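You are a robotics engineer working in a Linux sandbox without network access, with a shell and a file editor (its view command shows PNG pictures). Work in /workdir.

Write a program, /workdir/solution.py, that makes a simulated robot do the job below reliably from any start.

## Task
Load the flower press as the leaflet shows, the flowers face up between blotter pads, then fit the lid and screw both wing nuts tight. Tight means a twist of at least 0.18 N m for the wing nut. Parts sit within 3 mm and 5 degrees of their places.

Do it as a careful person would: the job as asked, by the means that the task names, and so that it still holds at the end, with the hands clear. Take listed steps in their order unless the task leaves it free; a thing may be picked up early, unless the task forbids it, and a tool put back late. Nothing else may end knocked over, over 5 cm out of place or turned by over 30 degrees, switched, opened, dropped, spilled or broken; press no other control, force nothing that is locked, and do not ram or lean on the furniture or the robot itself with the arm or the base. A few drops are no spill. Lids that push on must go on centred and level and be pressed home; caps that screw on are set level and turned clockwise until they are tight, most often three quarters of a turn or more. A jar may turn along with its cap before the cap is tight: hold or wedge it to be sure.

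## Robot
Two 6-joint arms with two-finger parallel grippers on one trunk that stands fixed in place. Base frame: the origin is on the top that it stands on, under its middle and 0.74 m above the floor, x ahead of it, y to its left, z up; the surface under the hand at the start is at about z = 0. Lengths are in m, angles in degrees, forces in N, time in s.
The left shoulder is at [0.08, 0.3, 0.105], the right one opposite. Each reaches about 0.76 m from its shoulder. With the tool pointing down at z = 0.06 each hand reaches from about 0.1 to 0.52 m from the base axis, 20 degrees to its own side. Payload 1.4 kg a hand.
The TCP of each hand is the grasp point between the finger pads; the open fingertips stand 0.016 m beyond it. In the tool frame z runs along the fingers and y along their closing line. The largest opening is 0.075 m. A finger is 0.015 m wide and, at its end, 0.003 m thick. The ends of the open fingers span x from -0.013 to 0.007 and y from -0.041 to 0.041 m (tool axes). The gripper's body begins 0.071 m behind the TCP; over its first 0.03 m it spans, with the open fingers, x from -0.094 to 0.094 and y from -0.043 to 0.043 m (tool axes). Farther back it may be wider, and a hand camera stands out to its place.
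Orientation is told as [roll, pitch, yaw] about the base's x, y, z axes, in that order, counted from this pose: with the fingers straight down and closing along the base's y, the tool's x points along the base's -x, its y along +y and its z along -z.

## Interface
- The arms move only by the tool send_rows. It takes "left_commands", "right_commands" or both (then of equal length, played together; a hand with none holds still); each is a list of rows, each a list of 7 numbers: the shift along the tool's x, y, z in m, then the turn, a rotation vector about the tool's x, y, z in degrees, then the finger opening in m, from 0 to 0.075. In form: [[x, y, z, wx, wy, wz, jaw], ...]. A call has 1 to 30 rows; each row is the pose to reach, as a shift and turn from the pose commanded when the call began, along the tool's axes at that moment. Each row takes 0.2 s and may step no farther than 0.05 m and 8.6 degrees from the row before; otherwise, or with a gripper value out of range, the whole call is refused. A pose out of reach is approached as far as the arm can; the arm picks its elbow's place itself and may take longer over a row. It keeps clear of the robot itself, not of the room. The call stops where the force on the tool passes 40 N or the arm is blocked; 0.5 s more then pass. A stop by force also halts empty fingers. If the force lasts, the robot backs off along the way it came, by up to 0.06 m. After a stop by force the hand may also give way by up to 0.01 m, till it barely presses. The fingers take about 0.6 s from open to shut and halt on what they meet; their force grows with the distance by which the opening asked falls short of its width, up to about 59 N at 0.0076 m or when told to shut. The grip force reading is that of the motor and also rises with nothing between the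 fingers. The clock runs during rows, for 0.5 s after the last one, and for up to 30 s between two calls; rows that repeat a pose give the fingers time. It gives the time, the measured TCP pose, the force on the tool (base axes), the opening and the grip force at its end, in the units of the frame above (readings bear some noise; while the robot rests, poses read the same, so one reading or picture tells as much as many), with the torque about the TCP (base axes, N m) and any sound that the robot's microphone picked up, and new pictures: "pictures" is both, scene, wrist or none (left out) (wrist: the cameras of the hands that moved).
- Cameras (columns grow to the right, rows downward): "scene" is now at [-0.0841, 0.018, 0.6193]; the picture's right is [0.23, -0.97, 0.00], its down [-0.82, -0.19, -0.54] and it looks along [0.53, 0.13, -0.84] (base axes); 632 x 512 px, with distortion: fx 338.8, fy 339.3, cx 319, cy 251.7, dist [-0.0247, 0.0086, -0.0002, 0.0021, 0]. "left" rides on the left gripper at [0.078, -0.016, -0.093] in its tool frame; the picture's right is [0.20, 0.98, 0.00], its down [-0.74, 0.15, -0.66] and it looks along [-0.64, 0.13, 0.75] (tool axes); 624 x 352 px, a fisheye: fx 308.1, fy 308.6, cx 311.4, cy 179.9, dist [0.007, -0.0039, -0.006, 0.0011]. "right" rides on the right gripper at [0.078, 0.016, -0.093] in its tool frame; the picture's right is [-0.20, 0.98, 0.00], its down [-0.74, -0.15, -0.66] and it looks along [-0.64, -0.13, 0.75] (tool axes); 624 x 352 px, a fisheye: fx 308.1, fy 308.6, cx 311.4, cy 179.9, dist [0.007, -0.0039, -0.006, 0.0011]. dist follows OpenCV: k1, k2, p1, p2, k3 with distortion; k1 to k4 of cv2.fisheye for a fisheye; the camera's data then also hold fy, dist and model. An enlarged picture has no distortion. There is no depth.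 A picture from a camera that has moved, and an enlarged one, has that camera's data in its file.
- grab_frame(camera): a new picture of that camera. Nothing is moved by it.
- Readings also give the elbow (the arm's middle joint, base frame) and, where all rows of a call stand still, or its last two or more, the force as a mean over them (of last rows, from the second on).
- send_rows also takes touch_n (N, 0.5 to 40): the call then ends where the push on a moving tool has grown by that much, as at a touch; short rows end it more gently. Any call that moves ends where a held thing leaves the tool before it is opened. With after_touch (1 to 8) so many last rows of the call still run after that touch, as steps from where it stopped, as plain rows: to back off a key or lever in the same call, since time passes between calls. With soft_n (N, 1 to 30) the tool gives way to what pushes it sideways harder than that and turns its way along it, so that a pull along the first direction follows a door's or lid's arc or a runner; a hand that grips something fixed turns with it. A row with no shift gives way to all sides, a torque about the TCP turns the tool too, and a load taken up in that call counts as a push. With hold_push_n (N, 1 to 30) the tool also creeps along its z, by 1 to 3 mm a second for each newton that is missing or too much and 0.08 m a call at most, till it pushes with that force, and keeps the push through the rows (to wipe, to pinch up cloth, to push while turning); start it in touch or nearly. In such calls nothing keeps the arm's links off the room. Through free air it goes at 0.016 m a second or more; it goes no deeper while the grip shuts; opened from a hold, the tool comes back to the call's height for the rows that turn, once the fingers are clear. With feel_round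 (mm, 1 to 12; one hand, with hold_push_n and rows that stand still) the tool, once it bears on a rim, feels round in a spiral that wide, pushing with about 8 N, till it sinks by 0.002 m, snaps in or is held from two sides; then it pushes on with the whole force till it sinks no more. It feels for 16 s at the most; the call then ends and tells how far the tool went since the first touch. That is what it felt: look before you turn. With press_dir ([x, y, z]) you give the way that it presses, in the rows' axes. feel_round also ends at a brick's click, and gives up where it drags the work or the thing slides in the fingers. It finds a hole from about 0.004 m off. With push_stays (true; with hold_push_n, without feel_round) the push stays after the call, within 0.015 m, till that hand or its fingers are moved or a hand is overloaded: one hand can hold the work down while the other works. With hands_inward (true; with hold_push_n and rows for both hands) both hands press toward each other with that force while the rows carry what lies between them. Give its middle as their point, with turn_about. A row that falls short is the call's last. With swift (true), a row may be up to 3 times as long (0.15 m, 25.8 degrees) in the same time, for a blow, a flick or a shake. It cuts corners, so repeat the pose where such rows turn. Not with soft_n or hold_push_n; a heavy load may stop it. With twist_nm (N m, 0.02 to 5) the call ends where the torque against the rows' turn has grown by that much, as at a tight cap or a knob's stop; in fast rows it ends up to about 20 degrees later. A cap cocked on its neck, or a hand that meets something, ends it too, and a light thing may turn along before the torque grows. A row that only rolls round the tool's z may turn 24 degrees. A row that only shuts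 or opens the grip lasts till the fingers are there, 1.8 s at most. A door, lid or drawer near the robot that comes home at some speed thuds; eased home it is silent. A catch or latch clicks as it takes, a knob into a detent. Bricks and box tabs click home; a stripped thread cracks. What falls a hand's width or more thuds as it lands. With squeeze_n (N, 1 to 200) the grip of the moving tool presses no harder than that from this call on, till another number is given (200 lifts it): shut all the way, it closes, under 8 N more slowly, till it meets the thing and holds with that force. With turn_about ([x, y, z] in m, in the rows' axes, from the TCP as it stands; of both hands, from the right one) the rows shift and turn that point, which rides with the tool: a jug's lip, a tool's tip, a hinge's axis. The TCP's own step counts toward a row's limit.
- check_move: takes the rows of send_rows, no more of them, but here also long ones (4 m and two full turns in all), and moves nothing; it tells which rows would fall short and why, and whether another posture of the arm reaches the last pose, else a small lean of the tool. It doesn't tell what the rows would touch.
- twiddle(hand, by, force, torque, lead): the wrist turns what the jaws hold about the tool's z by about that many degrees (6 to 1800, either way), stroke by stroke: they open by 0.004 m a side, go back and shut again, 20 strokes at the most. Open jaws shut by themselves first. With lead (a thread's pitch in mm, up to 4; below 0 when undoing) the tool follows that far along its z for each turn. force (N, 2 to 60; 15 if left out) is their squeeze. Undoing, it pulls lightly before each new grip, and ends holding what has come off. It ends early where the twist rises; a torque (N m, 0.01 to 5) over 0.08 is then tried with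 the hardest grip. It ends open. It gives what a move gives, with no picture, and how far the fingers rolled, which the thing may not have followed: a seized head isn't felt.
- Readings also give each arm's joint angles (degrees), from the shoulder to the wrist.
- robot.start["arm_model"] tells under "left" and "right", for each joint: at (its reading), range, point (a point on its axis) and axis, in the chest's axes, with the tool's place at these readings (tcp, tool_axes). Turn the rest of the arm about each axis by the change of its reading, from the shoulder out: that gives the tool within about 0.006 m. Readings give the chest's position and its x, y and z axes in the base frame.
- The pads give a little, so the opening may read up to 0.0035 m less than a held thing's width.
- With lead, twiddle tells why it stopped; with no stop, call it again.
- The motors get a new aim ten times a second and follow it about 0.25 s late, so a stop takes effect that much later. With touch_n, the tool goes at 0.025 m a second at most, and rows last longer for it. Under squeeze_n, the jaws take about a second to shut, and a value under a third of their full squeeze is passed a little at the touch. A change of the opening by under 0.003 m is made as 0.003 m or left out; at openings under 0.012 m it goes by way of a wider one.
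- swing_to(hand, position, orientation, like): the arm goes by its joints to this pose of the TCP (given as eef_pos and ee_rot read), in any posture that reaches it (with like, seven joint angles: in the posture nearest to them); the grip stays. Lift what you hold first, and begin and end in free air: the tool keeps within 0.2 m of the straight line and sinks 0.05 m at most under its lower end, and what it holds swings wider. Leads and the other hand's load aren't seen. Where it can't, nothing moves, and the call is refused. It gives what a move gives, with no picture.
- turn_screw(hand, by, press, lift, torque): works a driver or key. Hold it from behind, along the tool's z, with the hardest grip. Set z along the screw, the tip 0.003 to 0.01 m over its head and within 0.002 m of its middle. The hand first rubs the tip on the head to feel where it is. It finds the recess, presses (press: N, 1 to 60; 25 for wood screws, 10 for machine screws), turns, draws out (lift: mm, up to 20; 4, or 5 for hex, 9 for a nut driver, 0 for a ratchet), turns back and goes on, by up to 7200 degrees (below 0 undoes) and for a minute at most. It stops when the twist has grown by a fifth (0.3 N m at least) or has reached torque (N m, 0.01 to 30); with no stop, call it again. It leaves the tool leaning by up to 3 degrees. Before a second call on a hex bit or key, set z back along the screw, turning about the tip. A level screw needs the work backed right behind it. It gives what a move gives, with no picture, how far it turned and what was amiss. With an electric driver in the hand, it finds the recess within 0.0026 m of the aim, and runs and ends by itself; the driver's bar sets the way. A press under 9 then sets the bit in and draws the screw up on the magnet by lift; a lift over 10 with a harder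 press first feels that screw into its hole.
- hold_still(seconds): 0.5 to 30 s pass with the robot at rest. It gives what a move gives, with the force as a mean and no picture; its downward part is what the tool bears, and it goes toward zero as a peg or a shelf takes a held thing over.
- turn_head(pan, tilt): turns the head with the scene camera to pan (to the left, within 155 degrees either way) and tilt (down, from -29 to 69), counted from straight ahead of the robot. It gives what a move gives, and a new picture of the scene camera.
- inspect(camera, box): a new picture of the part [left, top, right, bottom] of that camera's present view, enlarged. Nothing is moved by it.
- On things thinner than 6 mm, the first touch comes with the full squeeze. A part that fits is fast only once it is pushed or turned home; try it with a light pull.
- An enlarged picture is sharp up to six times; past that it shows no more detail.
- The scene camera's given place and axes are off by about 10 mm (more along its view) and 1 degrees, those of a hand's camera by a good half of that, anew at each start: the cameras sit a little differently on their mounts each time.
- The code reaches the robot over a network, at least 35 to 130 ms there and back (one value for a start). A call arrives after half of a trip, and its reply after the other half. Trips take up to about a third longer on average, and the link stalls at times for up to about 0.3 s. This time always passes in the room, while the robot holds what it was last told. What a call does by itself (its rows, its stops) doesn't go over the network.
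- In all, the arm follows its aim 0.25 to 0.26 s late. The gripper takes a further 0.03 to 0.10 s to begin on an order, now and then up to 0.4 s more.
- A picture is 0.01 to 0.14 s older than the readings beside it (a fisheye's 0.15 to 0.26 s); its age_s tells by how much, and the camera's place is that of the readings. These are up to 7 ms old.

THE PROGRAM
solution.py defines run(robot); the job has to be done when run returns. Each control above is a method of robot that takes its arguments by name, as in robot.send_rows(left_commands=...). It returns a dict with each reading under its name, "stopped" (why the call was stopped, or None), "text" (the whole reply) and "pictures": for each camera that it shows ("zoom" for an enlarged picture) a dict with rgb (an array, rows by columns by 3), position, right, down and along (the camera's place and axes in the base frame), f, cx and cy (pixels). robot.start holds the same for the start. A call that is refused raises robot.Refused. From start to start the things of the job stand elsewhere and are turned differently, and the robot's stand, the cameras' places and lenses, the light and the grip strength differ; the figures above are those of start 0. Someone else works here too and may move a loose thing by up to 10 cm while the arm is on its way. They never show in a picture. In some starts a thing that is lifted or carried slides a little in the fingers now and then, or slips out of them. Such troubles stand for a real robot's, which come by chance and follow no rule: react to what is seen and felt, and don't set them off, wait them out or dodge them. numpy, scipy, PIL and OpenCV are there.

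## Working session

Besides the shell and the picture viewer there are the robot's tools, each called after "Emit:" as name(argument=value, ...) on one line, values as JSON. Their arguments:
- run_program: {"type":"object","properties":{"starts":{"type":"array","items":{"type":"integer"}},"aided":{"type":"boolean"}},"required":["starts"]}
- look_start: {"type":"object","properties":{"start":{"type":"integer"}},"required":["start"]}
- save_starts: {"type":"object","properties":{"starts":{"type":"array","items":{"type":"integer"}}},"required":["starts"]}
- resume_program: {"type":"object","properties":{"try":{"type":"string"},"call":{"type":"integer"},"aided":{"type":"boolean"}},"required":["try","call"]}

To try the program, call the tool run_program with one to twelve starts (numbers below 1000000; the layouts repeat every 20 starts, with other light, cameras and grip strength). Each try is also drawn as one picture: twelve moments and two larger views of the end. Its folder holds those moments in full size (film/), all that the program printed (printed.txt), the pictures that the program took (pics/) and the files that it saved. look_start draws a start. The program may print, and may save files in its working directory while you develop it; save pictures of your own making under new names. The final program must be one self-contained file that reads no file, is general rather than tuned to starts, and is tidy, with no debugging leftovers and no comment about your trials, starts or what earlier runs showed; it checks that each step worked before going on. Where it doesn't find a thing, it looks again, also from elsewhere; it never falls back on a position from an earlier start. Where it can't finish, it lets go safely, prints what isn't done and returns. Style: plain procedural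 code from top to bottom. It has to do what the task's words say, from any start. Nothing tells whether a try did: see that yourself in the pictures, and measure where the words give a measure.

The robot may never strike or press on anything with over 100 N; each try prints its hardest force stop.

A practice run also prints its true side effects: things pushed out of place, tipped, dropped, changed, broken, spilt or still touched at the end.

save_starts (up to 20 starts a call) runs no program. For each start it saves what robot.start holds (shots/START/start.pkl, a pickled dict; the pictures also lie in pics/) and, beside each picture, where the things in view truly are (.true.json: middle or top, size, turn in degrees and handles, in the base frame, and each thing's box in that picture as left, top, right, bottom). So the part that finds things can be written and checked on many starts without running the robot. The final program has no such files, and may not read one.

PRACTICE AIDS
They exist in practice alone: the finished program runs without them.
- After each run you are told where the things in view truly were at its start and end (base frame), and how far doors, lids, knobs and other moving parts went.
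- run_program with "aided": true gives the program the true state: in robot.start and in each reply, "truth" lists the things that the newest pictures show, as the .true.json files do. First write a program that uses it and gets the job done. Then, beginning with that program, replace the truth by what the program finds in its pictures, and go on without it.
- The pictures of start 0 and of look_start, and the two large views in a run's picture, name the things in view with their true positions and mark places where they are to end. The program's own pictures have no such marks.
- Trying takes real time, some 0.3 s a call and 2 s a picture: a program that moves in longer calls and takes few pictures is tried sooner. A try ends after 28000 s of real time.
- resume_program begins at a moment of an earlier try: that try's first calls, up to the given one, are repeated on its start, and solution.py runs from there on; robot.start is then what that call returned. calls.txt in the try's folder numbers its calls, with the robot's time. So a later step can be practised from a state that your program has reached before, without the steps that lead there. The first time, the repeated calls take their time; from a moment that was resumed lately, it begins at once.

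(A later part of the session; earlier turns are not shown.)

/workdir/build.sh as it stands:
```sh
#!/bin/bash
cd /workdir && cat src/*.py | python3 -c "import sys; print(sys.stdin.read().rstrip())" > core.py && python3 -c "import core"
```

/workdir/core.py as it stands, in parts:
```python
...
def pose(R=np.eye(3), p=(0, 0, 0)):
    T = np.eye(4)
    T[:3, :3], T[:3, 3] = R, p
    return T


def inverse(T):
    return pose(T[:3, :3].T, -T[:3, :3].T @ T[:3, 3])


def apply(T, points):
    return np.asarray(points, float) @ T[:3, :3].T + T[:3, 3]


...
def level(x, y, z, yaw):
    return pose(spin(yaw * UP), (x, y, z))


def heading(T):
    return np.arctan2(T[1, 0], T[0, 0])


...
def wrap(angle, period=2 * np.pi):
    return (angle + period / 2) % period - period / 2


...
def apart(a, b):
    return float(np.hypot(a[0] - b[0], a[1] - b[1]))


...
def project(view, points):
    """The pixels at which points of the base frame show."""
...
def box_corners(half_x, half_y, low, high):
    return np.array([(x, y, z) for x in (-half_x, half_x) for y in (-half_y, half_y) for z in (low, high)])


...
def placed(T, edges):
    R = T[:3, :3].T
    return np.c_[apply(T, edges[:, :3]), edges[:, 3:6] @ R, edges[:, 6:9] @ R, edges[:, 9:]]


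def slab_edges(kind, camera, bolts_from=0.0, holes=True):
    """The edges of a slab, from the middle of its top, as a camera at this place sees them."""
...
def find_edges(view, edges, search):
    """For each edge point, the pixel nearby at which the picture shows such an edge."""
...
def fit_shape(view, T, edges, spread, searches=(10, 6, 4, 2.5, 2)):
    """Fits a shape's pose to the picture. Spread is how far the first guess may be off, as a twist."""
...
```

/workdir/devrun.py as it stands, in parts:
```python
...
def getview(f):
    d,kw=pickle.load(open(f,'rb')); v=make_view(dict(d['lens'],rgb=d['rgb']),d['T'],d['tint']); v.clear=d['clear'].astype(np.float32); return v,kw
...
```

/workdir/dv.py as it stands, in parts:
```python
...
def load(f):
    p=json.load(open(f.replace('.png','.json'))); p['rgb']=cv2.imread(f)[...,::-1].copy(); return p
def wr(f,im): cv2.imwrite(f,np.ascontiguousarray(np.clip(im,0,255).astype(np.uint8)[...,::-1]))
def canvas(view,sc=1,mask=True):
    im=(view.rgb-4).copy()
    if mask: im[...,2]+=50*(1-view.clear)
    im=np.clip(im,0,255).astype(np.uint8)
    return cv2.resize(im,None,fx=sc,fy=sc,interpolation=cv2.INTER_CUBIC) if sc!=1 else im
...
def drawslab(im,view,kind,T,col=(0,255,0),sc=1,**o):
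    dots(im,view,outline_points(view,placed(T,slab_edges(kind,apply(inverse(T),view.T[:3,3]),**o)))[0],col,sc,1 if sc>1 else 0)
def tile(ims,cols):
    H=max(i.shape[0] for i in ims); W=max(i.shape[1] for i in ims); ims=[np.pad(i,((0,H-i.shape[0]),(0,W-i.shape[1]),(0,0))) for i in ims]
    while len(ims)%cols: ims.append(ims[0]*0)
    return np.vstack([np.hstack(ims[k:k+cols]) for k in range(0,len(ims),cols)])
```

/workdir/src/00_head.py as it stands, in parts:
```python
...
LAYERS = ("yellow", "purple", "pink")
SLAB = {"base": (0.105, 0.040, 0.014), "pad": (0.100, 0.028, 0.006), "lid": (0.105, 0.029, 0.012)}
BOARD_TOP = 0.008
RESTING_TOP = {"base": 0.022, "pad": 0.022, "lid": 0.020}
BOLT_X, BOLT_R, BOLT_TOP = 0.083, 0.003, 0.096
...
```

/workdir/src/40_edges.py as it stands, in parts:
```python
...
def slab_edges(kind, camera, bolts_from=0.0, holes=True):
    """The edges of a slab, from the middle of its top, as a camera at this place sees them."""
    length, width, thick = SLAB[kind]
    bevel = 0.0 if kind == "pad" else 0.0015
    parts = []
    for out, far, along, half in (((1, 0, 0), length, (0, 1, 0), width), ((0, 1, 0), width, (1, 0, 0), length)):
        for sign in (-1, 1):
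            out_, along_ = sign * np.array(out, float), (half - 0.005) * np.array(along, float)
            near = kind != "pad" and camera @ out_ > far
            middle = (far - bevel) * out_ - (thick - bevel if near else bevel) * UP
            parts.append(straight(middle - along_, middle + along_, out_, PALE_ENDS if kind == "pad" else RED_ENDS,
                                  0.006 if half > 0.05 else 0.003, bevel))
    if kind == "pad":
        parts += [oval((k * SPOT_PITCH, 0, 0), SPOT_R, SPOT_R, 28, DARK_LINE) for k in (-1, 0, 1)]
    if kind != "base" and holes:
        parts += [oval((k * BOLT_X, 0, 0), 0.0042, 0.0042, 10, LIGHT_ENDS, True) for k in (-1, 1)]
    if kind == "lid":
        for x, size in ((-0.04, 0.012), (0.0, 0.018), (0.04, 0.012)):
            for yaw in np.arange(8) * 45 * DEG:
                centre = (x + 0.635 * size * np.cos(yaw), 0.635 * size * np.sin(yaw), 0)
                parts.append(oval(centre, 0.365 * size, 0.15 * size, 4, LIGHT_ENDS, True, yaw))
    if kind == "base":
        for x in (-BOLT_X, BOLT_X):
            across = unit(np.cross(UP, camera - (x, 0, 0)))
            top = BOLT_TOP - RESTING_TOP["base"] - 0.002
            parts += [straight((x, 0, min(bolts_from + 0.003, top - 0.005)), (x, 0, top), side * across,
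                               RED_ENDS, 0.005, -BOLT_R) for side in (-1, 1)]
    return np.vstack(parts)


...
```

```bash
cd /workdir && cat src/50_calib.py && cat devrun.py dv.py
```

```text
# ---------------------------------------------------------------- first survey and calibration

LOOSE = (0.012, 0.012, 0.012, 5 * DEG, 5 * DEG, 5 * DEG)
FLAT = (0.012, 0.012, 0.001, 0.3 * DEG, 0.3 * DEG, 5 * DEG)
BENCH, BENCH_HALF = np.array([0.35, 0.15, 0.0]), (0.27, 0.50)


def board_tint(view, points):
    """The commonest hue among the brighter of these points, which is the board's."""
    pixels = project(view, points.reshape(-1, 1, 3))
    smooth = [cv2.GaussianBlur(channel, (0, 0), 1.5) for channel in (view.red, view.yellow, view.light)]
    red, yellow, light, clear = (sample(channel, pixels)[:, 0] for channel in smooth + [view.clear])
    keep = (clear > 0.99) & (light >= np.median(light[clear > 0.99]))
    hues = np.c_[red, yellow][keep][::max(1, keep.sum() // 1500)]
    near = np.abs(hues[:, None] - hues[None]).max(-1) < 0.04
    return np.median(hues[near[near.sum(1).argmax()]], 0)


def close_view(T, half=0.125):
    """An enlarged scene picture of the slab at this pose."""
    return scene_view(apply(T, box_corners(half, 0.06, -0.02, 0.08)))


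def find_slabs(kind, count, centre=BENCH, half=BENCH_HALF, spread=LOOSE, avoid=()):
    """Looks for resting slabs of a kind with the scene camera."""
    wide = scene_view(box_corners(half[0] + 0.05, half[1] + 0.05, 0, 0.02) + centre * [1, 1, 0])
    found = []
    for guess in slab_candidates(wide, kind, centre, *half, RESTING_TOP[kind], count + 3):
        if len(found) < count and all(apart(guess[:3, 3], T[:3, 3]) > 0.04 for T in [*avoid, *(f.T for f in found)]):
            fit = fit_slab(close_view(guess), kind, guess, spread, (24, 16, 10, 6, 4, 2.5, 2))
            if fit.share > 0.6 and fit.count > 60:
                found.append(fit)
    return found


def first_survey():
    """Finds base, lid and pads; what the scene camera saw of them goes into the calibration."""
    job.scene_tint = None
    middle = ground_grid((0.33, 0.03), 0.15, 0.2, BOARD_TOP, 0.006)
    job.scene_tint = board_tint(scene_view(middle.reshape(-1, 3)), middle)
    job.marks, job.sightings = [], []
    for kind, count in (("lid", 1), ("base", 1), ("pad", 4)):
        fits = find_slabs(kind, count, avoid=[mark.T for mark in job.marks])
        if not fits:
            raise Trouble("the %s was not found" % kind)
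        for fit in fits:
            job.marks.append(Bag(kind=kind, T=level(*fit.T[:2, 3], RESTING_TOP[kind], heading(fit.T))))
            add_sighting(None, job.scene.T, len(job.marks) - 1, fit)
    adjust()


def add_sighting(arm, camera, index, fit):
    noise = np.diag(np.array([3e-4] * 3 + [0.08 * DEG] * 3) ** 2)
    covariance = np.linalg.inv(fit.information + np.eye(6)) + noise
    job.sightings.append(Bag(arm=arm, index=index, seen=inverse(camera) @ fit.T,
                             joints=arm and (arm.motor.copy(), arm.slack.copy()),
                             whiten=np.linalg.cholesky(np.linalg.inv(covariance)).T))


def adjust():
    """Finds the errors of arms and cameras, and the slabs' places, that best explain all sightings."""
    size, scene_spread = len(ERROR_MEAN), np.array([0.01] * 3 + [1 * DEG] * 3)

    def unpack(x):
        marks = [level(px, py, mark.T[2, 3], yaw) for mark, (px, py, yaw) in zip(job.marks, x[2 * size + 6:].reshape(-1, 3))]
        return {"left": x[:size], "right": x[size:2 * size]}, x[2 * size:2 * size + 6], marks

    def misses(x):
        errors, scene, marks = unpack(x)
        terms = [(e - ERROR_MEAN) / ERROR_SPREAD for e in errors.values()] + [scene / scene_spread]
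        cameras = {}
        for s in job.sightings:
            key = s.arm and s.joints[0].tobytes()
            if key not in cameras:
                cameras[key] = eye(s.arm, *s.joints, errors[s.arm.name]) if s.arm else nudged(job.scene_given, scene)
            miss = s.whiten @ gap(cameras[key] @ s.seen, marks[s.index])
            terms.append(miss / (1 + miss @ miss / 16) ** 0.25)
        return np.concatenate(terms)

    start = np.r_[job.left.errors, job.right.errors, job.scene_errors,
                  np.ravel([(*mark.T[:2, 3], heading(mark.T)) for mark in job.marks])]
    result = least_squares(misses, start, method="lm", x_scale=0.01, ftol=1e-4)
    errors, job.scene_errors, marks = unpack(result.x)
    job.left.errors, job.right.errors = errors["left"], errors["right"]
    for mark, T in zip(job.marks, marks):
        mark.T = T
    job.misfit = np.linalg.norm(result.fun[2 * size + 6:].reshape(-1, 6), axis=1)


def swing_view(view):
    """Turns a hand camera's assumed pose till the slabs' colours lie where the slabs are."""
    maps = {kind: cv2.GaussianBlur((2 * likeness(view, kind) - 1) * view.clear, (0, 0), 3) for kind in ("pad", "lid")}
    groups = []
    for mark in job.marks:
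        length, width, _ = SLAB[mark.kind]
        for grow, sign in ((-0.007, 1), (0.009, -1)):
            rim = ([(x * length, y * (width + grow), 0) for x in np.linspace(-0.9, 0.9, 7) for y in (-1, 1)]
                   + [(x * (length + grow), y * width, 0) for x in (-1, 1) for y in (-0.6, 0, 0.6)])
            groups.append((maps["pad" if mark.kind == "pad" else "lid"], apply(mark.T, rim) - view.T[:3, 3], sign))
    best = np.zeros(3)
    for step, count in ((1.5 * DEG, 6), (0.5 * DEG, 2)):
        ticks = np.arange(-count, count + 1) * step
        turns = best + np.stack(np.meshgrid(ticks, ticks, ticks), -1).reshape(-1, 3)
        spins = np.array([spin(turn) for turn in turns])
        score = sum(sign * sample(image, project(view, rays @ spins + view.T[:3, 3])).sum(1)
                    for image, rays, sign in groups)
        best = turns[(score - 100 * (turns ** 2).sum(1)).argmax()]
    view.T = nudged(view.T, np.r_[0, 0, 0, best])


def sight_marks(arm):
    """Adds what a hand's camera sees of the slabs to the sightings."""
    reply = arm.reply
    view = hand_view(arm)
    if arm.tint is None:
        base = next(mark.T for mark in job.marks if mark.kind == "base")
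        arm.tint = board_tint(view, ground_grid(base[:2, 3] - (0.03, 0.12), 0.12, 0.16, BOARD_TOP, 0.005))
        arm.reply = reply
        view = hand_view(arm)
    swing_view(view)
    count = 0
    for index, mark in enumerate(job.marks):
        if np.linalg.norm(mark.T[:3, 3] - view.T[:3, 3]) < 0.45:
            fit = fit_slab(view, mark.kind, mark.T, LOOSE, (14, 10, 6, 4, 2.5, 2))
            if fit.share > 0.75 and fit.count > 55:
                add_sighting(arm, view.T, index, fit)
                count += 1
    return count


def view_pose(arm, target, yaw, lean=0.0, roll=0.0, height=TRAVEL_Z, ahead=24 * DEG):
    """A pose at this height from which the hand's camera sees the target above the fingertips."""
    R = hand_axes(yaw, lean, roll)
    ray, offset = R @ (-np.sin(ahead), 0.1 * -np.sign(arm.mount[1, 3]), np.cos(ahead)), R @ arm.mount[:3, 3]
    return pose(R, target - ray * (target[2] - height - offset[2]) / ray[2] - offset)


def calibrate():
    """Shows each hand's camera the slabs from several postures."""
    base, lid = (next(mark.T[:3, 3] for mark in job.marks if mark.kind == kind) for kind in ("base", "lid"))
    pads = sorted((mark.T[:3, 3] for mark in job.marks if mark.kind == "pad"), key=lambda p: p[0])
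    rack, kit = np.mean(pads, 0), (2 * base + lid) / 3
    plans = {"left": [(kit + (0, 0.05, 0), -60, 22, 0, 0.16), (rack, -85, 0, 0, 0.12), (rack, 0, 0, 0, 0.12),
                      (rack, 80, 0, 0, 0.10), (pads[0], -60, 0, 0, 0.07), (pads[-1], -90, 0, 0, 0.07),
                      (rack, -90, 15, 0, 0.08), (rack, 70, 15, 10, 0.12), (pads[-1], -10, 20, 0, 0.10),
                      (base + (0, 0.05, 0), -90, 0, 0, 0.13), (base - (0, 0.04, 0), -90, 0, 0, 0.13),
                      (kit, -10, 0, 0, 0.13), (kit, 45, 0, 0, 0.13)],
             "right": [(kit, 55, 32, 0, 0.16), (kit, 90, 25, 0, 0.14), (kit, 30, 25, 0, 0.14),
                       (base, 70, 42, 0, 0.17), (base - (0, 0.05, 0), 100, 10, 0, 0.13),
                       (base - (0, 0.05, 0), 60, 12, -15, 0.13), (kit, 75, 38, 15, 0.13),
                       (base - (0, 0.03, 0), 120, 25, 0, 0.14), (base - (0, 0.03, 0), 0, 15, 25, 0.14)]}
    for arm in job.arms:
        good = 0
        for target, yaw, lean, roll, height in plans[arm.name]:
            goal = leaned(arm, view_pose(arm, target, yaw * DEG, lean * DEG, roll * DEG, height), 25 * DEG,
                          margin=5 * DEG)
            if goal is None:
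                continue
            travel(arm, goal, 0.135 if good < 2 or arm is job.right else height, exact=True, pictures="wrist")
            if sight_marks(arm):
                good += 1
                if good in (1, 2, 4, 7):
                    adjust()
        if good < 4:
            raise Trouble("the %s arm could not be calibrated" % arm.name)
        adjust()
        park(arm)


def set_up(robot):
    job.robot = robot
    job.arms = job.left, job.right = [make_arm(name, robot.start) for name in ("left", "right")]
    job.scene_given = camera_pose(robot.start["pictures"]["scene"])
    job.scene = make_view(robot.start["pictures"]["scene"], job.scene_given, None)
    job.scene_errors = np.zeros(6)
    job.finger_margin = 18


"""dev wrapper: records calls, allows checkpoints."""
import sys; sys.path.insert(0,'/workdir')
from dv import *
import os, traceback
class Rec:
    def __init__(s,robot):
        s.r=robot; s.start=robot.start; s.Refused=robot.Refused; s.n=0; s.log=[]; s.last=robot.start; s.truth=robot.start.get('truth')
    def __getattr__(s,name):
        f=getattr(s.r,name)
        def g(**kw):
            r=f(**kw); s.n+=1; s.last=r
            if r.get('truth'): s.truth=r['truth']
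            s.log.append((s.n,name,kw,{k:v for k,v in r.items() if k not in('pictures','text')}))
            odd=[k for k in r if not any(k.startswith(p) for p in('left_','right_','chest','head','time','text','stopped','pictures','truth')) and 'joints allow' not in k]
            if r.get('stopped') or (odd and name!='inspect' and name!='grab_frame'): dbg('!! call',s.n,name,r.get('stopped'),[(k,r[k]) for k in odd])
            return r
        return g
F=[None]; T0=time.time()
def dbg(*a):
    if F[0] is None: F[0]=open('dbg.txt','a')
    print('[%d %ds]'%(getattr(getattr(job,'robot',None),'n',0),time.time()-T0),*a,file=F[0],flush=True)
core.dbg=dbg
def state(): return {k:v for k,v in vars(job).items() if k!='robot'}
def checkpoint(name):
    pickle.dump((job.robot.n,state()),open('ck_%s.pkl'%name,'wb')); dbg('CHECKPOINT',name)
def restore(robot,path):
    n,st=pickle.load(open(path,'rb')); vars(job).update(st); job.robot=robot; robot.n=n
NV=[0]
def keep(tag,view,**kw):
    os.makedirs('views',exist_ok=True); NV[0]+=1
    d={k:v for k,v in vars(view).items() if k in('lens','T')}; d['rgb']=(view.rgb-4).astype(np.uint8); d['clear']=view.clear>0.5
    d['tint']=(float(np.log(view.rgb[0,0,0]/view.rgb[0,0,1])-view.red[0,0]),float(np.log(view.rgb[0,0,1]/view.rgb[0,0,2])-view.yellow[0,0]))
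    pickle.dump((d,kw),open('views/%04d_%03d_%s.pkl'%(job.robot.n,NV[0],tag),'wb'))
def getview(f):
    d,kw=pickle.load(open(f,'rb')); v=make_view(dict(d['lens'],rgb=d['rgb']),d['T'],d['tint']); v.clear=d['clear'].astype(np.float32); return v,kw
def guarded(robot,fn):
    R=Rec(robot)
    try: fn(R)
    except Exception: dbg(traceback.format_exc()); print(traceback.format_exc()[-300:])
    pickle.dump(R.log,open('log.pkl','wb')); dbg('end cpu',time.process_time())
def spy(name,fn):
    f=getattr(core,name)
    def g(*a,**k):
        r=f(*a,**k); fn(r,*a,**k); return r
    setattr(core,name,g)
import sys; sys.path.insert(0,'/workdir')
import core
from core import *
import json, pickle, glob, time, copy
np.set_printoptions(suppress=True,linewidth=170,precision=4)
def load(f):
    p=json.load(open(f.replace('.png','.json'))); p['rgb']=cv2.imread(f)[...,::-1].copy(); return p
def wr(f,im): cv2.imwrite(f,np.ascontiguousarray(np.clip(im,0,255).astype(np.uint8)[...,::-1]))
def canvas(view,sc=1,mask=True):
    im=(view.rgb-4).copy()
    if mask: im[...,2]+=50*(1-view.clear)
    im=np.clip(im,0,255).astype(np.uint8)
    return cv2.resize(im,None,fx=sc,fy=sc,interpolation=cv2.INTER_CUBIC) if sc!=1 else im
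def dots(im,view,pts,col=(0,255,0),sc=1,r=0):
    for a in project(view,np.asarray(pts).reshape(-1,3)): cv2.circle(im,tuple(int(v) for v in np.round((a+.5)*sc-.5)),r,col,-1)
def drawslab(im,view,kind,T,col=(0,255,0),sc=1,**o):
    dots(im,view,outline_points(view,placed(T,slab_edges(kind,apply(inverse(T),view.T[:3,3]),**o)))[0],col,sc,1 if sc>1 else 0)
def tile(ims,cols):
    H=max(i.shape[0] for i in ims); W=max(i.shape[1] for i in ims); ims=[np.pad(i,((0,H-i.shape[0]),(0,W-i.shape[1]),(0,0))) for i in ims]
    while len(ims)%cols: ims.append(ims[0]*0)
    return np.vstack([np.hstack(ims[k:k+cols]) for k in range(0,len(ims),cols)])
```

```bash
cd /workdir && ls runs/006_start0 runs/006_start0/views | head -150 | tr '\n' ' '; echo; tail -12 runs/006_start0/dbg.txt; cat start0/pics/000_scene.true.json 2>/dev/null | head -50; ls start0/pics shots/0 shots/0/pics
```

```text
runs/006_start0: calls.txt ck_cal.pkl ck_survey.pkl dbg.txt film film.png log.pkl pics printed.txt solution.py views  runs/006_start0/views: 0005_001_lid.pkl 0007_002_base.pkl 0009_003_pad.pkl 0010_004_pad.pkl 0011_005_pad.pkl 0012_006_pad.pkl 0013_007_lid.pkl 0013_008_base.pkl 0013_009_pad.pkl 0013_010_pad.pkl 0014_011_lid.pkl 0014_012_base.pkl 0014_013_pad.pkl 0014_014_pad.pkl 0014_015_pad.pkl 0014_016_pad.pkl 0015_017_lid.pkl 0015_018_base.pkl 0015_019_pad.pkl 0015_020_pad.pkl 0015_021_pad.pkl 0016_022_pad.pkl 0016_023_pad.pkl 0016_024_pad.pkl 0016_025_pad.pkl 0017_026_lid.pkl 0017_027_base.pkl 0017_028_pad.pkl 0017_029_pad.pkl 0017_030_pad.pkl 0017_031_pad.pkl 0018_032_lid.pkl 0018_033_pad.pkl 0018_034_pad.pkl 0018_035_pad.pkl 0018_036_pad.pkl 0019_037_lid.pkl 0019_038_base.pkl 0019_039_pad.pkl 0019_040_pad.pkl 0019_041_pad.pkl 0019_042_pad.pkl 0021_043_pad.pkl 0021_044_pad.pkl 0021_045_pad.pkl 0021_046_pad.pkl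 0022_047_lid.pkl 0022_048_pad.pkl 0023_049_lid.pkl 0023_050_base.pkl 0023_051_pad.pkl 0024_052_lid.pkl 0024_053_base.pkl 0025_054_lid.pkl 0025_055_base.pkl 0025_056_pad.pkl 0025_057_pad.pkl 0025_058_pad.pkl 0026_059_lid.pkl 0026_060_base.pkl 0026_061_pad.pkl 0026_062_pad.pkl 0026_063_pad.pkl 0028_064_lid.pkl 0028_065_base.pkl 0029_066_lid.pkl 0029_067_base.pkl 0030_068_lid.pkl 0030_069_base.pkl 0030_070_pad.pkl 0030_071_pad.pkl 0030_072_pad.pkl 0031_073_lid.pkl 0031_074_base.pkl 0032_075_lid.pkl 0032_076_base.pkl 0032_077_pad.pkl 0033_078_lid.pkl 0033_079_base.pkl 0033_080_pad.pkl 0034_081_lid.pkl 0034_082_base.pkl 0035_083_lid.pkl 0035_084_base.pkl 0036_085_lid.pkl 0036_086_base.pkl 0036_087_pad.pkl 0036_088_pad.pkl 
[36 126s] adjust [1.8 5.1 1.6 1.9 1.3 2.4 3.4 2.1 3.1 2.5 2.5 2.5 2.3 1.9 4.1 2.3 2.4 2.1 1.7 2.6 1.1 2.1 2.1 3.2 1.3 1.8 2.  2.2 2.1 1.7 2.1 4.2 2.1 2.6 1.8 2.3 2.  1.8 2.2 2.1 2.9 1.8
 4.6 2.5 4.2 2.7 5.3 2.6 0.9 2.4 2.3 1.  2.5 1.5 3.9 2.2 3.6 1.8 2.2 3.8 2.1 2.1 2.5 2.9 2.9 3.4 3.2 3.1 2.7 2.  5.4 2.7 3.3 4.3 2.6 3.5 2.4 1.4]
[37 135s] CHECKPOINT cal
[37 135s] lid [0.4422 0.113  0.02  ] 89.205035924922
[37 135s] base [0.3304 0.1147 0.022 ] 89.26256185519816
[37 135s] pad [0.3654 0.3546 0.022 ] 89.16506069707867
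[37 135s] pad [0.2813 0.3558 0.022 ] 89.13374915554208
[37 135s] pad [0.4495 0.3533 0.022 ] 89.1900960125846
[37 135s] pad [0.1972 0.3571 0.022 ] 89.11527533556131
[37 135s] left [ 0.73 -0.69  0.74 -2.5  -0.97 -1.25  0.2   0.   -0.    0.2   0.2   0.2   1.03  1.4   2.94] [-2.7  0.3  1.6] [-0.69  0.4   0.14] [[-0.6, -1.6, -1.2, -0.96, -0.9, -1.1], [0.63, 1.4, 0.9, 1.0, 1.16, 1.03]]
[37 135s] right [-1.58  1.95 -0.43  1.77  0.33 -0.51  0.2  -0.    0.    0.2   0.2   0.2  -1.    0.11  1.1 ] [ 1.7 -1.6 -0.9] [ 0.7  -0.19  0.1 ] [[-0.6, -1.6, -1.2, -1.42, -0.9, -1.1], [0.57, 1.67, 0.47, 1.0, 1.28, 0.84]]
[37 135s] end cpu 20.289254994
shots/0:
pics
start.pkl

shots/0/pics:
000_left.json
000_left.png
000_left.true.json
000_right.json
000_right.png
000_right.true.json
000_scene.json
000_scene.png
000_scene.true.json

start0/pics:
000_left.json
000_left.png
000_right.json
000_right.png
000_scene.json
000_scene.png
```

View /workdir/start0/pics/000_scene.png

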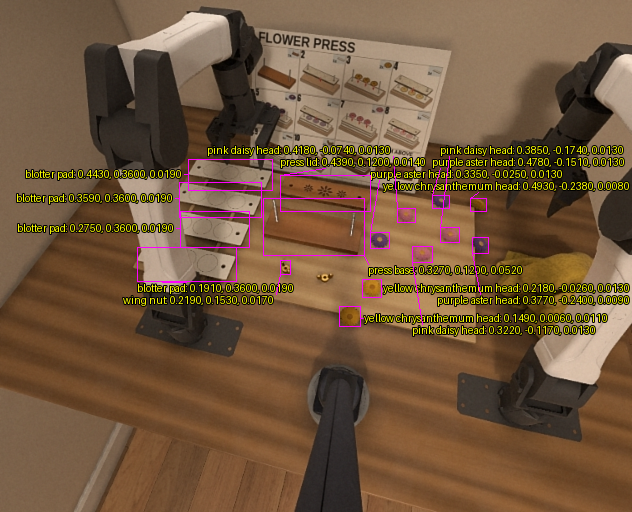

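```bash
cd /workdir && cat > tmp/a1.py <<'E'
from devrun import *
ims=[]
for f in ['0007_002_base','0024_053_base','0025_055_base','0005_001_lid']:
    v,kw=getview('runs/006_start0/views/%s.pkl'%f)
    sc=2
    im=canvas(v,sc,False); drawslab(im,v,kw['kind'],kw['T'],sc=sc)
    px=project(v,apply(kw['T'],box_corners(.11,.05,-.02,.08))); lo=(px.min(0).clip(0)*sc).astype(int); hi=(px.max(0)*sc).astype(int)
    c=im[lo[1]:hi[1],lo[0]:hi[0]]; print(c.shape)
    s=min(900/c.shape[1],560/c.shape[0]); ims.append(cv2.resize(c,None,fx=s,fy=s,interpolation=cv2.INTER_AREA))
wr('tmp/o.png',tile(ims,2))
E
PYTHONPATH=. python3 tmp/a1.py
```

```text
Traceback (most recent call last):
  File "/workdir/tmp/a1.py", line 1, in <module>
    from devrun import *
  File "/workdir/devrun.py", line 3, in <module>
    from dv import *
  File "/workdir/dv.py", line 2, in <module>
    import core
  File "/workdir/core.py", line 9, in <module>
    import cv2
ModuleNotFoundError: No module named 'cv2'
```

View /workdir/tmp/o.png

```text
The path /workdir/tmp/o.png does not exist. Please provide a valid path.
```

View /workdir/tmp/o.png

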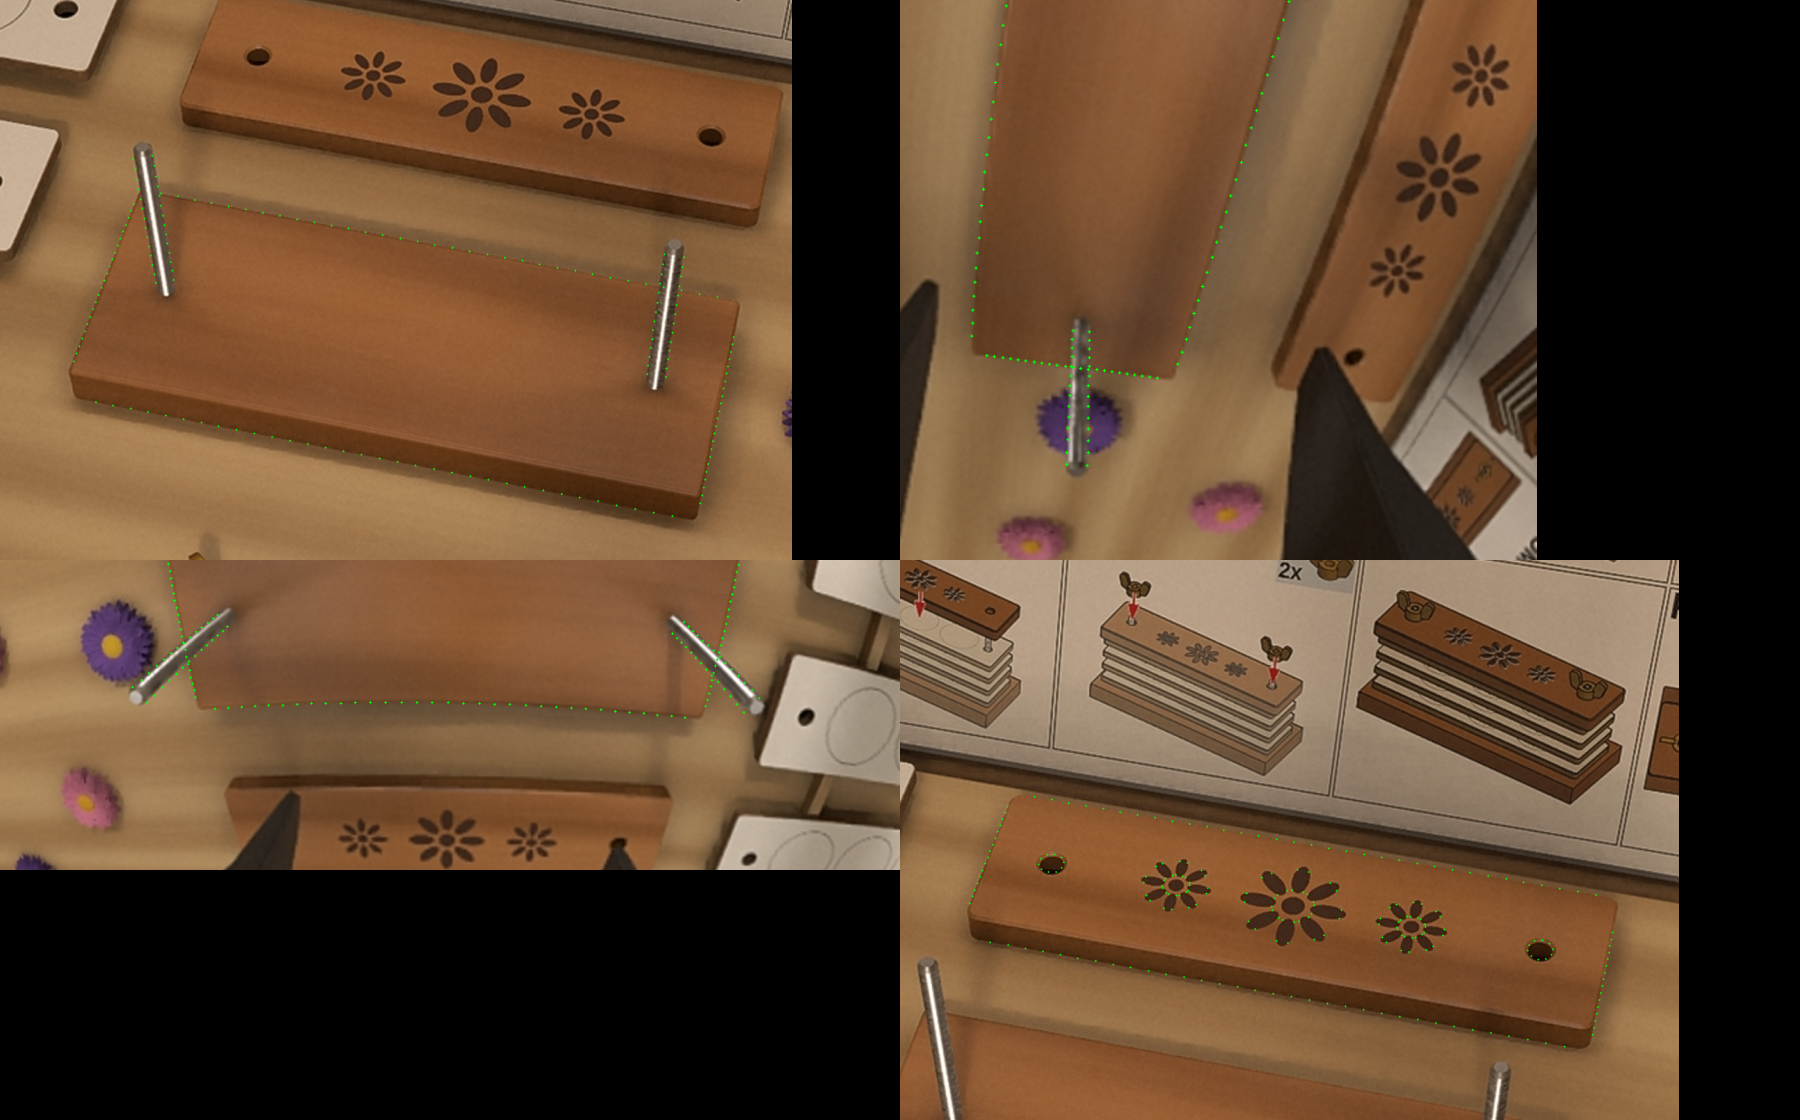

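```bash
cd /workdir && cat shots/0/pics/000_scene.true.json | python3 -c "
import json,sys
d=json.load(sys.stdin)
for t in (d if isinstance(d,list) else d.get('things',d)): print(t)" | cut -c1-330 | head -20; cat > tmp/a2.py <<'E'
from devrun import *
ims=[]
v,kw=getview('runs/006_start0/views/0007_002_base.pkl')
print(v.rgb.shape,v.lens['f'])
T=kw['T']; sc=8
def crop(v,P,r=28):
    c=project(v,P[None])[0].astype(int); im=canvas(v,1,False)[max(0,c[1]-r):c[1]+r,max(0,c[0]-r):c[0]+r]
    return cv2.resize(im,None,fx=sc,fy=sc,interpolation=cv2.INTER_CUBIC)
for p in [(0.083,0,0.072),(-0.083,0,0.072),(0.083,0,0),(0.105,0.04,-.005),(-0.105,0.04,-.005),(0.105,-0.04,0),(-0.105,-0.04,0)]:
    ims.append(crop(v,apply(T,p)))
v,kw=getview('runs/006_start0/views/0005_001_lid.pkl'); ims.append(crop(v,apply(kw['T'],(0.083,0,0))))
wr('tmp/o.png',tile(ims,4))
E
python3 tmp/a2.py
```

```text
{'name': 'press base', 'centre': [0.327, 0.12, 0.052], 'size': [0.21, 0.08, 0.088], 'yaw': -90.0, 'tilt': 0, 'foot_top_z': [0.008, 0.096], 'box': [263, 198, 364, 255]}
{'name': 'blotter pad', 'centre': [0.191, 0.36, 0.019], 'size': [0.2, 0.056, 0.006], 'yaw': -90.0, 'tilt': 0, 'foot_top_z': [0.016, 0.022], 'box': [137, 247, 236, 281]}
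{'name': 'yellow chrysanthemum head', 'centre': [0.218, -0.026, 0.013], 'size': [0.038, 0.038, 0.009], 'yaw': 138.0, 'tilt': 0, 'foot_top_z': [0.008, 0.017], 'box': [362, 279, 381, 297]}
{'name': 'yellow chrysanthemum head', 'centre': [0.493, -0.238, 0.008], 'size': [0.038, 0.038, 0.009], 'yaw': -89.0, 'tilt': 17, 'foot_top_z': [-0.004, 0.02], 'box': [470, 198, 486, 211]}
{'name': 'yellow chrysanthemum head', 'centre': [0.149, 0.006, 0.011], 'size': [0.038, 0.038, 0.009], 'yaw': -134.0, 'tilt': 28, 'foot_top_z': [-0.005, 0.028], 'box': [339, 306, 360, 326]}
{'name': 'blotter pad', 'centre': [0.275, 0.36, 0.019], 'size': [0.2, 0.056, 0.006], 'yaw': -90.0, 'tilt': 0, 'foot_top_z': [0.016, 0.022], 'box': [180, 211, 249, 247]}
{'name': 'purple aster head', 'centre': [0.377, -0.24, 0.009], 'size': [0.038, 0.038, 0.009], 'yaw': 158.0, 'tilt': 20, 'foot_top_z': [-0.004, 0.022], 'box': [472, 237, 488, 253]}
{'name': 'purple aster head', 'centre': [0.335, -0.025, 0.013], 'size': [0.038, 0.038, 0.009], 'yaw': -74.0, 'tilt': 0, 'foot_top_z': [0.008, 0.017], 'box': [370, 232, 389, 248]}
{'name': 'purple aster head', 'centre': [0.478, -0.151, 0.013], 'size': [0.038, 0.038, 0.009], 'yaw': -167.0, 'tilt': 0, 'foot_top_z': [0.008, 0.017], 'box': [432, 195, 449, 208]}
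{'name': 'blotter pad', 'centre': [0.359, 0.36, 0.019], 'size': [0.2, 0.056, 0.006], 'yaw': -90.0, 'tilt': 0, 'foot_top_z': [0.016, 0.022], 'box': [179, 182, 261, 217]}
{'name': 'pink daisy head', 'centre': [0.385, -0.174, 0.013], 'size': [0.038, 0.038, 0.009], 'yaw': -83.0, 'tilt': 0, 'foot_top_z': [0.008, 0.017], 'box': [440, 227, 459, 242]}
{'name': 'pink daisy head', 'centre': [0.322, -0.117, 0.013], 'size': [0.038, 0.038, 0.009], 'yaw': 149.0, 'tilt': 0, 'foot_top_z': [0.008, 0.017], 'box': [412, 246, 432, 262]}
{'name': 'pink daisy head', 'centre': [0.418, -0.074, 0.013], 'size': [0.038, 0.038, 0.009], 'yaw': 89.0, 'tilt': 0, 'foot_top_z': [0.008, 0.017], 'box': [397, 208, 415, 222]}
{'name': 'blotter pad', 'centre': [0.443, 0.36, 0.019], 'size': [0.2, 0.056, 0.006], 'yaw': -90.0, 'tilt': 0, 'foot_top_z': [0.016, 0.022], 'box': [188, 159, 272, 190]}
{'name': 'press lid', 'centre': [0.439, 0.12, 0.014], 'size': [0.21, 0.058, 0.012], 'yaw': -90.0, 'tilt': 0, 'foot_top_z': [0.008, 0.02], 'box': [280, 175, 370, 211]}
{'name': 'wing nut', 'centre': [0.219, 0.153, 0.017], 'size': [0.034, 0.015, 0.018], 'yaw': -133.0, 'tilt': 0, 'foot_top_z': [0.008, 0.026], 'box': [280, 260, 290, 274]}
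(511, 632, 3) 1570.4
```

View /workdir/tmp/o.png

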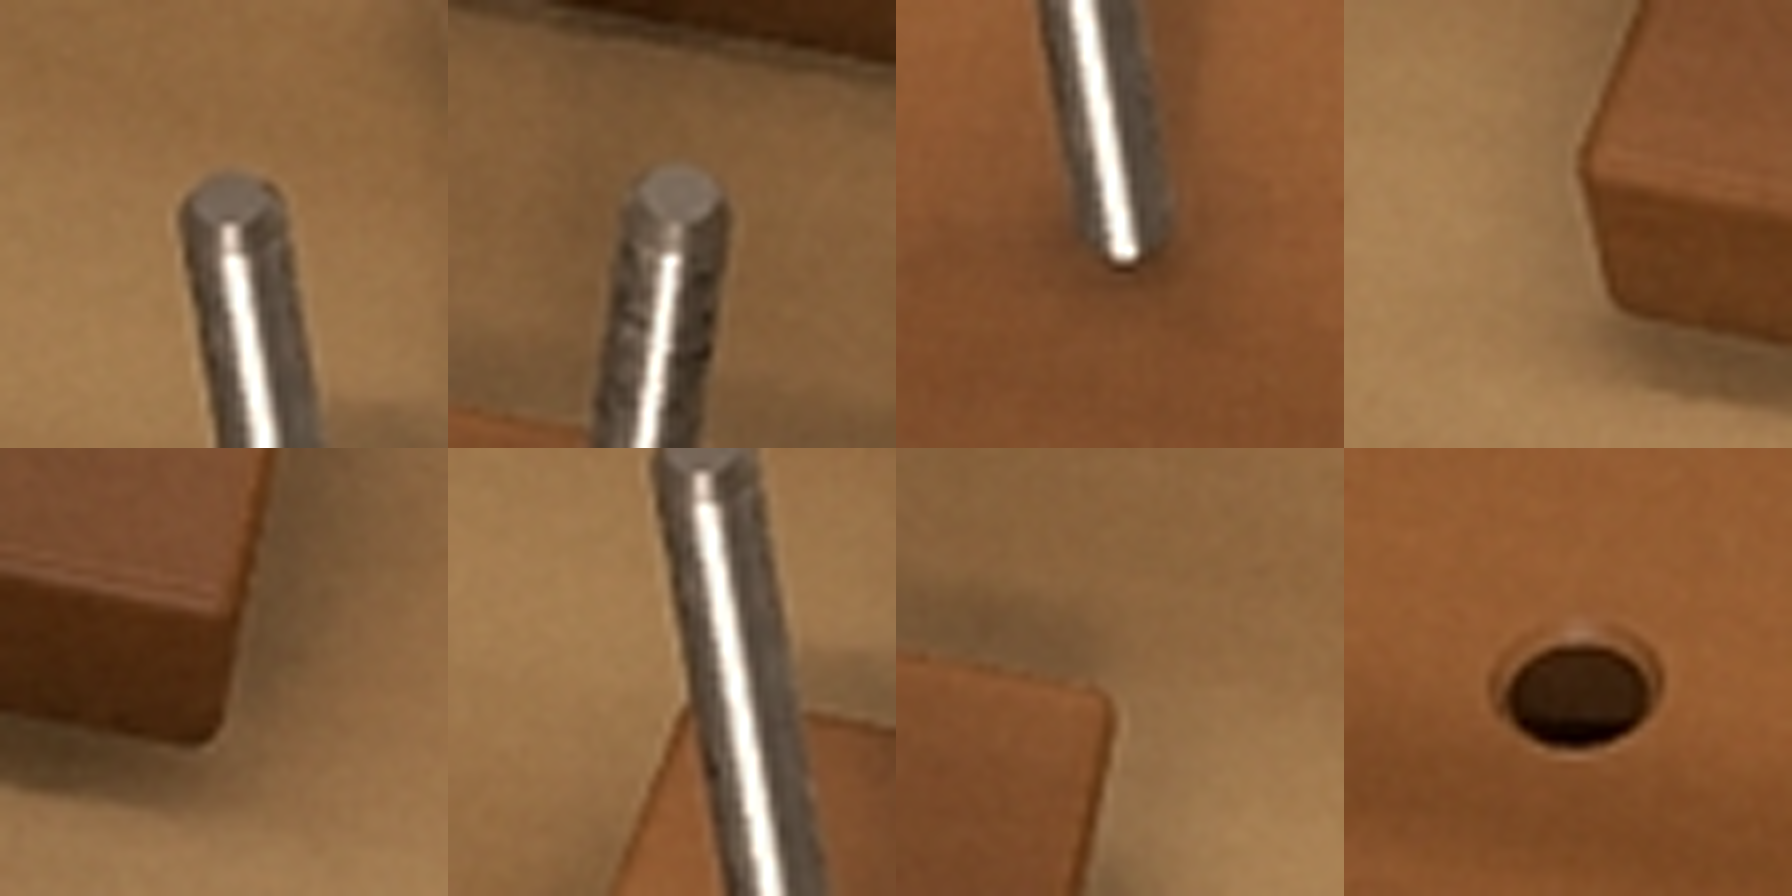

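```bash
cd /workdir && cat > tmp/a3.py <<'E'
from devrun import *
from collections import defaultdict
TR={'base':[level(.327,.12,.022,np.pi/2)],'lid':[level(.439,.12,.020,np.pi/2)],'pad':[level(x,.36,.022,np.pi/2) for x in (.191,.275,.359,.443)]}
fs=sorted(glob.glob('runs/006_start0/views/*.pkl')); by=defaultdict(list)
for f in fs: by[f.split('/')[-1][:4]].append(f)
def label(kind,e,cam):
    out=[]
    for r in e:
        x,y,z=r[:3]; look=int(r[10])
        if look==DARK_LINE: out.append('circle')
        elif z>0.001: out.append('bolt_hi' if z>.04 else 'bolt_lo')
        elif abs(abs(x)-BOLT_X)<.006 and abs(y)<.006: out.append('hole')
        elif abs(x)<.07 and abs(y)<.02: out.append('decal')
        else:
            far=SLAB[kind][0] if abs(r[6])>.5 else SLAB[kind][1]
            out.append(('end' if abs(r[6])>.5 else 'side')+('_near' if cam@r[6:9]>far else '_far'))
    return [kind+' '+o for o in out]
res=defaultdict(list)
for key,l in by.items():
    items=[getview(f) for f in l]; v=items[0][0]
    kw=max((k for _,k in items),key=lambda k:k['share']+(k['kind']=='pad')*.3+(k['kind']=='base')*.1)
    Tt=min(TR[kw['kind']],key=lambda T:apart(T[:3,3],kw['T'][:3,3]))
    if abs(wrap(heading(kw['T'])-np.pi/2))>1: Tt=Tt@level(0,0,0,np.pi)
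    v.T=Tt@inverse(kw['T'])@v.T
    for it in range(2):
        E=[];L=[]
        for kind in TR:
            for T in TR[kind]:
                if key>'0012' and np.linalg.norm(T[:3,3]-v.T[:3,3])>.4: continue
                cam=apply(inverse(T),v.T[:3,3]); e=slab_edges(kind,cam); E.append(placed(T,e)); L+=label(kind,e,cam)
        E=np.vstack(E); c=pose(p=Tt[:3,3])
        r=fit_shape(v,c,placed(inverse(c),E),LOOSE,(8,5,3,2,2)); v.T=c@inverse(r.T)@v.T
    pts,found,normal,us,vis=find_edges(v,E,2.5)
    miss=((found-project(v,pts))*normal).sum(1); d=np.linalg.norm(pts-v.T[:3,3],axis=1)
    for lab,m,dd,u,vv in zip(L,miss,d,us,vis):
        if vv: res[(lab,'scene' if key<='0012' else 'wrist')].append((m if u else np.nan,m*dd/v.lens['f']*1000))
for k in sorted(res):
    a=np.array(res[k]); ok=~np.isnan(a[:,0])
    if ok.sum()>3: print('%-16s %s n=%4d found %.2f  px %.2f +-%.2f  mm %.2f'%(*k,len(a),ok.mean(),np.median(a[ok,0]),1.48*np.median(np.abs(a[ok,0]-np.median(a[ok,0]))),np.median(a[ok,1])))
E
python3 tmp/a3.py
```

```text
base bolt_hi     scene n=  67 found 0.79  px 0.74 +-1.05  mm 0.29
base bolt_hi     wrist n= 304 found 0.92  px 0.37 +-0.64  mm 0.27
base bolt_lo     scene n=  71 found 0.96  px 0.75 +-0.84  mm 0.33
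base bolt_lo     wrist n= 441 found 0.97  px 0.32 +-0.59  mm 0.26
base end_far     scene n=  77 found 1.00  px 0.73 +-0.17  mm 0.36
base end_far     wrist n= 360 found 0.89  px 0.32 +-0.53  mm 0.32
base end_near    scene n=  25 found 1.00  px -0.12 +-0.15  mm -0.06
base end_near    wrist n= 196 found 1.00  px -0.18 +-0.16  mm -0.15
base side_far    scene n=  70 found 0.97  px 1.59 +-0.76  mm 0.78
base side_far    wrist n= 759 found 0.98  px 0.25 +-0.35  mm 0.23
base side_near   scene n=  37 found 1.00  px 0.02 +-0.10  mm 0.01
base side_near   wrist n= 232 found 1.00  px 0.01 +-0.18  mm 0.01
lid decal        scene n= 192 found 1.00  px 0.20 +-0.51  mm 0.09
lid decal        wrist n=1472 found 0.93  px 0.16 +-0.56  mm 0.15
lid end_far      scene n=  48 found 1.00  px 0.08 +-0.13  mm 0.04
lid end_far      wrist n= 206 found 1.00  px -0.14 +-0.22  mm -0.17
lid end_near     scene n=  32 found 1.00  px 0.08 +-0.18  mm 0.04
lid end_near     wrist n= 124 found 1.00  px -0.28 +-0.16  mm -0.24
lid hole         scene n=  40 found 1.00  px 0.58 +-1.75  mm 0.29
lid hole         wrist n= 223 found 1.00  px -0.04 +-0.76  mm -0.05
lid side_far     scene n=  66 found 1.00  px 0.21 +-0.23  mm 0.11
lid side_far     wrist n= 494 found 0.94  px -0.01 +-0.45  mm -0.01
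lid side_near    scene n=  68 found 1.00  px 0.20 +-0.41  mm 0.10
lid side_near    wrist n= 425 found 0.98  px -0.06 +-0.17  mm -0.05
pad circle       scene n=1020 found 1.00  px 0.04 +-0.16  mm 0.02
pad circle       wrist n=2423 found 1.00  px -0.01 +-0.14  mm -0.01
pad end_far      scene n= 154 found 1.00  px -0.08 +-0.04  mm -0.05
pad end_far      wrist n= 423 found 1.00  px -0.13 +-0.26  mm -0.11
pad end_near     scene n= 206 found 1.00  px -0.19 +-0.11  mm -0.10
pad end_near     wrist n= 129 found 1.00  px -0.04 +-0.12  mm -0.04
pad hole         scene n= 245 found 1.00  px -0.17 +-0.22  mm -0.09
pad hole         wrist n= 372 found 1.00  px 0.11 +-0.21  mm 0.09
pad side_far     scene n= 413 found 1.00  px -0.31 +-0.17  mm -0.17
pad side_far     wrist n=1001 found 1.00  px -0.18 +-0.21  mm -0.15
pad side_near    scene n= 367 found 1.00  px -0.44 +-0.09  mm -0.24
pad side_near    wrist n= 685 found 1.00  px -0.21 +-0.21  mm -0.17
```

```bash
cd /workdir && sed -i 's/"base": (0.105, 0.040, 0.014), "pad": (0.100, 0.028, 0.006)/"base": (0.105, 0.040, 0.015), "pad": (0.100, 0.028, 0.006)/; s/RESTING_TOP = {"base": 0.022/RESTING_TOP = {"base": 0.023/' src/00_head.py && python3 - <<'E'
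import re
s=open('/workdir/src/40_edges.py').read()
s=s.replace('bevel = 0.0 if kind == "pad" else 0.0015','bevel = 0.0005 if kind == "pad" else 0.0015')
open('/workdir/src/40_edges.py','w').write(s)
E
./build.sh; sed -i 's/level(.327,.12,.022/level(.327,.12,.023/' tmp/a3.py; python3 tmp/a3.py
```

```text
base bolt_hi     scene n=  67 found 0.85  px 0.76 +-1.10  mm 0.35
base bolt_hi     wrist n= 304 found 0.93  px 0.37 +-0.59  mm 0.32
base bolt_lo     scene n=  71 found 0.97  px 0.70 +-0.91  mm 0.30
base bolt_lo     wrist n= 440 found 0.97  px 0.30 +-0.59  mm 0.27
base end_far     scene n=  77 found 1.00  px 0.01 +-0.19  mm 0.00
base end_far     wrist n= 360 found 0.89  px 0.14 +-0.27  mm 0.15
base end_near    scene n=  24 found 1.00  px -0.20 +-0.14  mm -0.10
base end_near    wrist n= 195 found 1.00  px -0.27 +-0.21  mm -0.24
base side_far    scene n=  70 found 0.97  px 0.31 +-0.24  mm 0.14
base side_far    wrist n= 759 found 0.98  px 0.04 +-0.21  mm 0.04
base side_near   scene n=  37 found 1.00  px 0.12 +-0.09  mm 0.06
base side_near   wrist n= 233 found 1.00  px -0.10 +-0.17  mm -0.08
lid decal        scene n= 192 found 1.00  px 0.21 +-0.50  mm 0.10
lid decal        wrist n=1472 found 0.93  px 0.13 +-0.54  mm 0.13
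lid end_far      scene n=  48 found 1.00  px -0.01 +-0.15  mm -0.00
lid end_far      wrist n= 207 found 1.00  px -0.12 +-0.19  mm -0.13
lid end_near     scene n=  32 found 1.00  px 0.02 +-0.18  mm 0.01
lid end_near     wrist n= 125 found 1.00  px -0.20 +-0.16  mm -0.16
lid hole         scene n=  40 found 1.00  px 0.50 +-1.72  mm 0.26
lid hole         wrist n= 223 found 1.00  px -0.05 +-0.75  mm -0.06
lid side_far     scene n=  66 found 1.00  px 0.05 +-0.12  mm 0.03
lid side_far     wrist n= 492 found 0.94  px -0.01 +-0.43  mm -0.01
lid side_near    scene n=  68 found 1.00  px 0.08 +-0.11  mm 0.04
lid side_near    wrist n= 425 found 0.98  px -0.08 +-0.14  mm -0.08
pad circle       scene n=1020 found 1.00  px 0.06 +-0.22  mm 0.04
pad circle       wrist n=2423 found 1.00  px -0.02 +-0.14  mm -0.01
pad end_far      scene n= 154 found 1.00  px 0.05 +-0.06  mm 0.03
pad end_far      wrist n= 422 found 1.00  px -0.05 +-0.21  mm -0.04
pad end_near     scene n= 205 found 1.00  px -0.67 +-0.18  mm -0.34
pad end_near     wrist n= 127 found 1.00  px -0.41 +-0.11  mm -0.38
pad hole         scene n= 243 found 1.00  px -0.16 +-0.13  mm -0.09
pad hole         wrist n= 372 found 1.00  px 0.08 +-0.24  mm 0.07
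pad side_far     scene n= 412 found 1.00  px -0.03 +-0.09  mm -0.02
pad side_far     wrist n=1001 found 1.00  px -0.07 +-0.18  mm -0.06
pad side_near    scene n= 365 found 1.00  px -1.07 +-0.13  mm -0.59
pad side_near    wrist n= 684 found 1.00  px -0.50 +-0.22  mm -0.39
```

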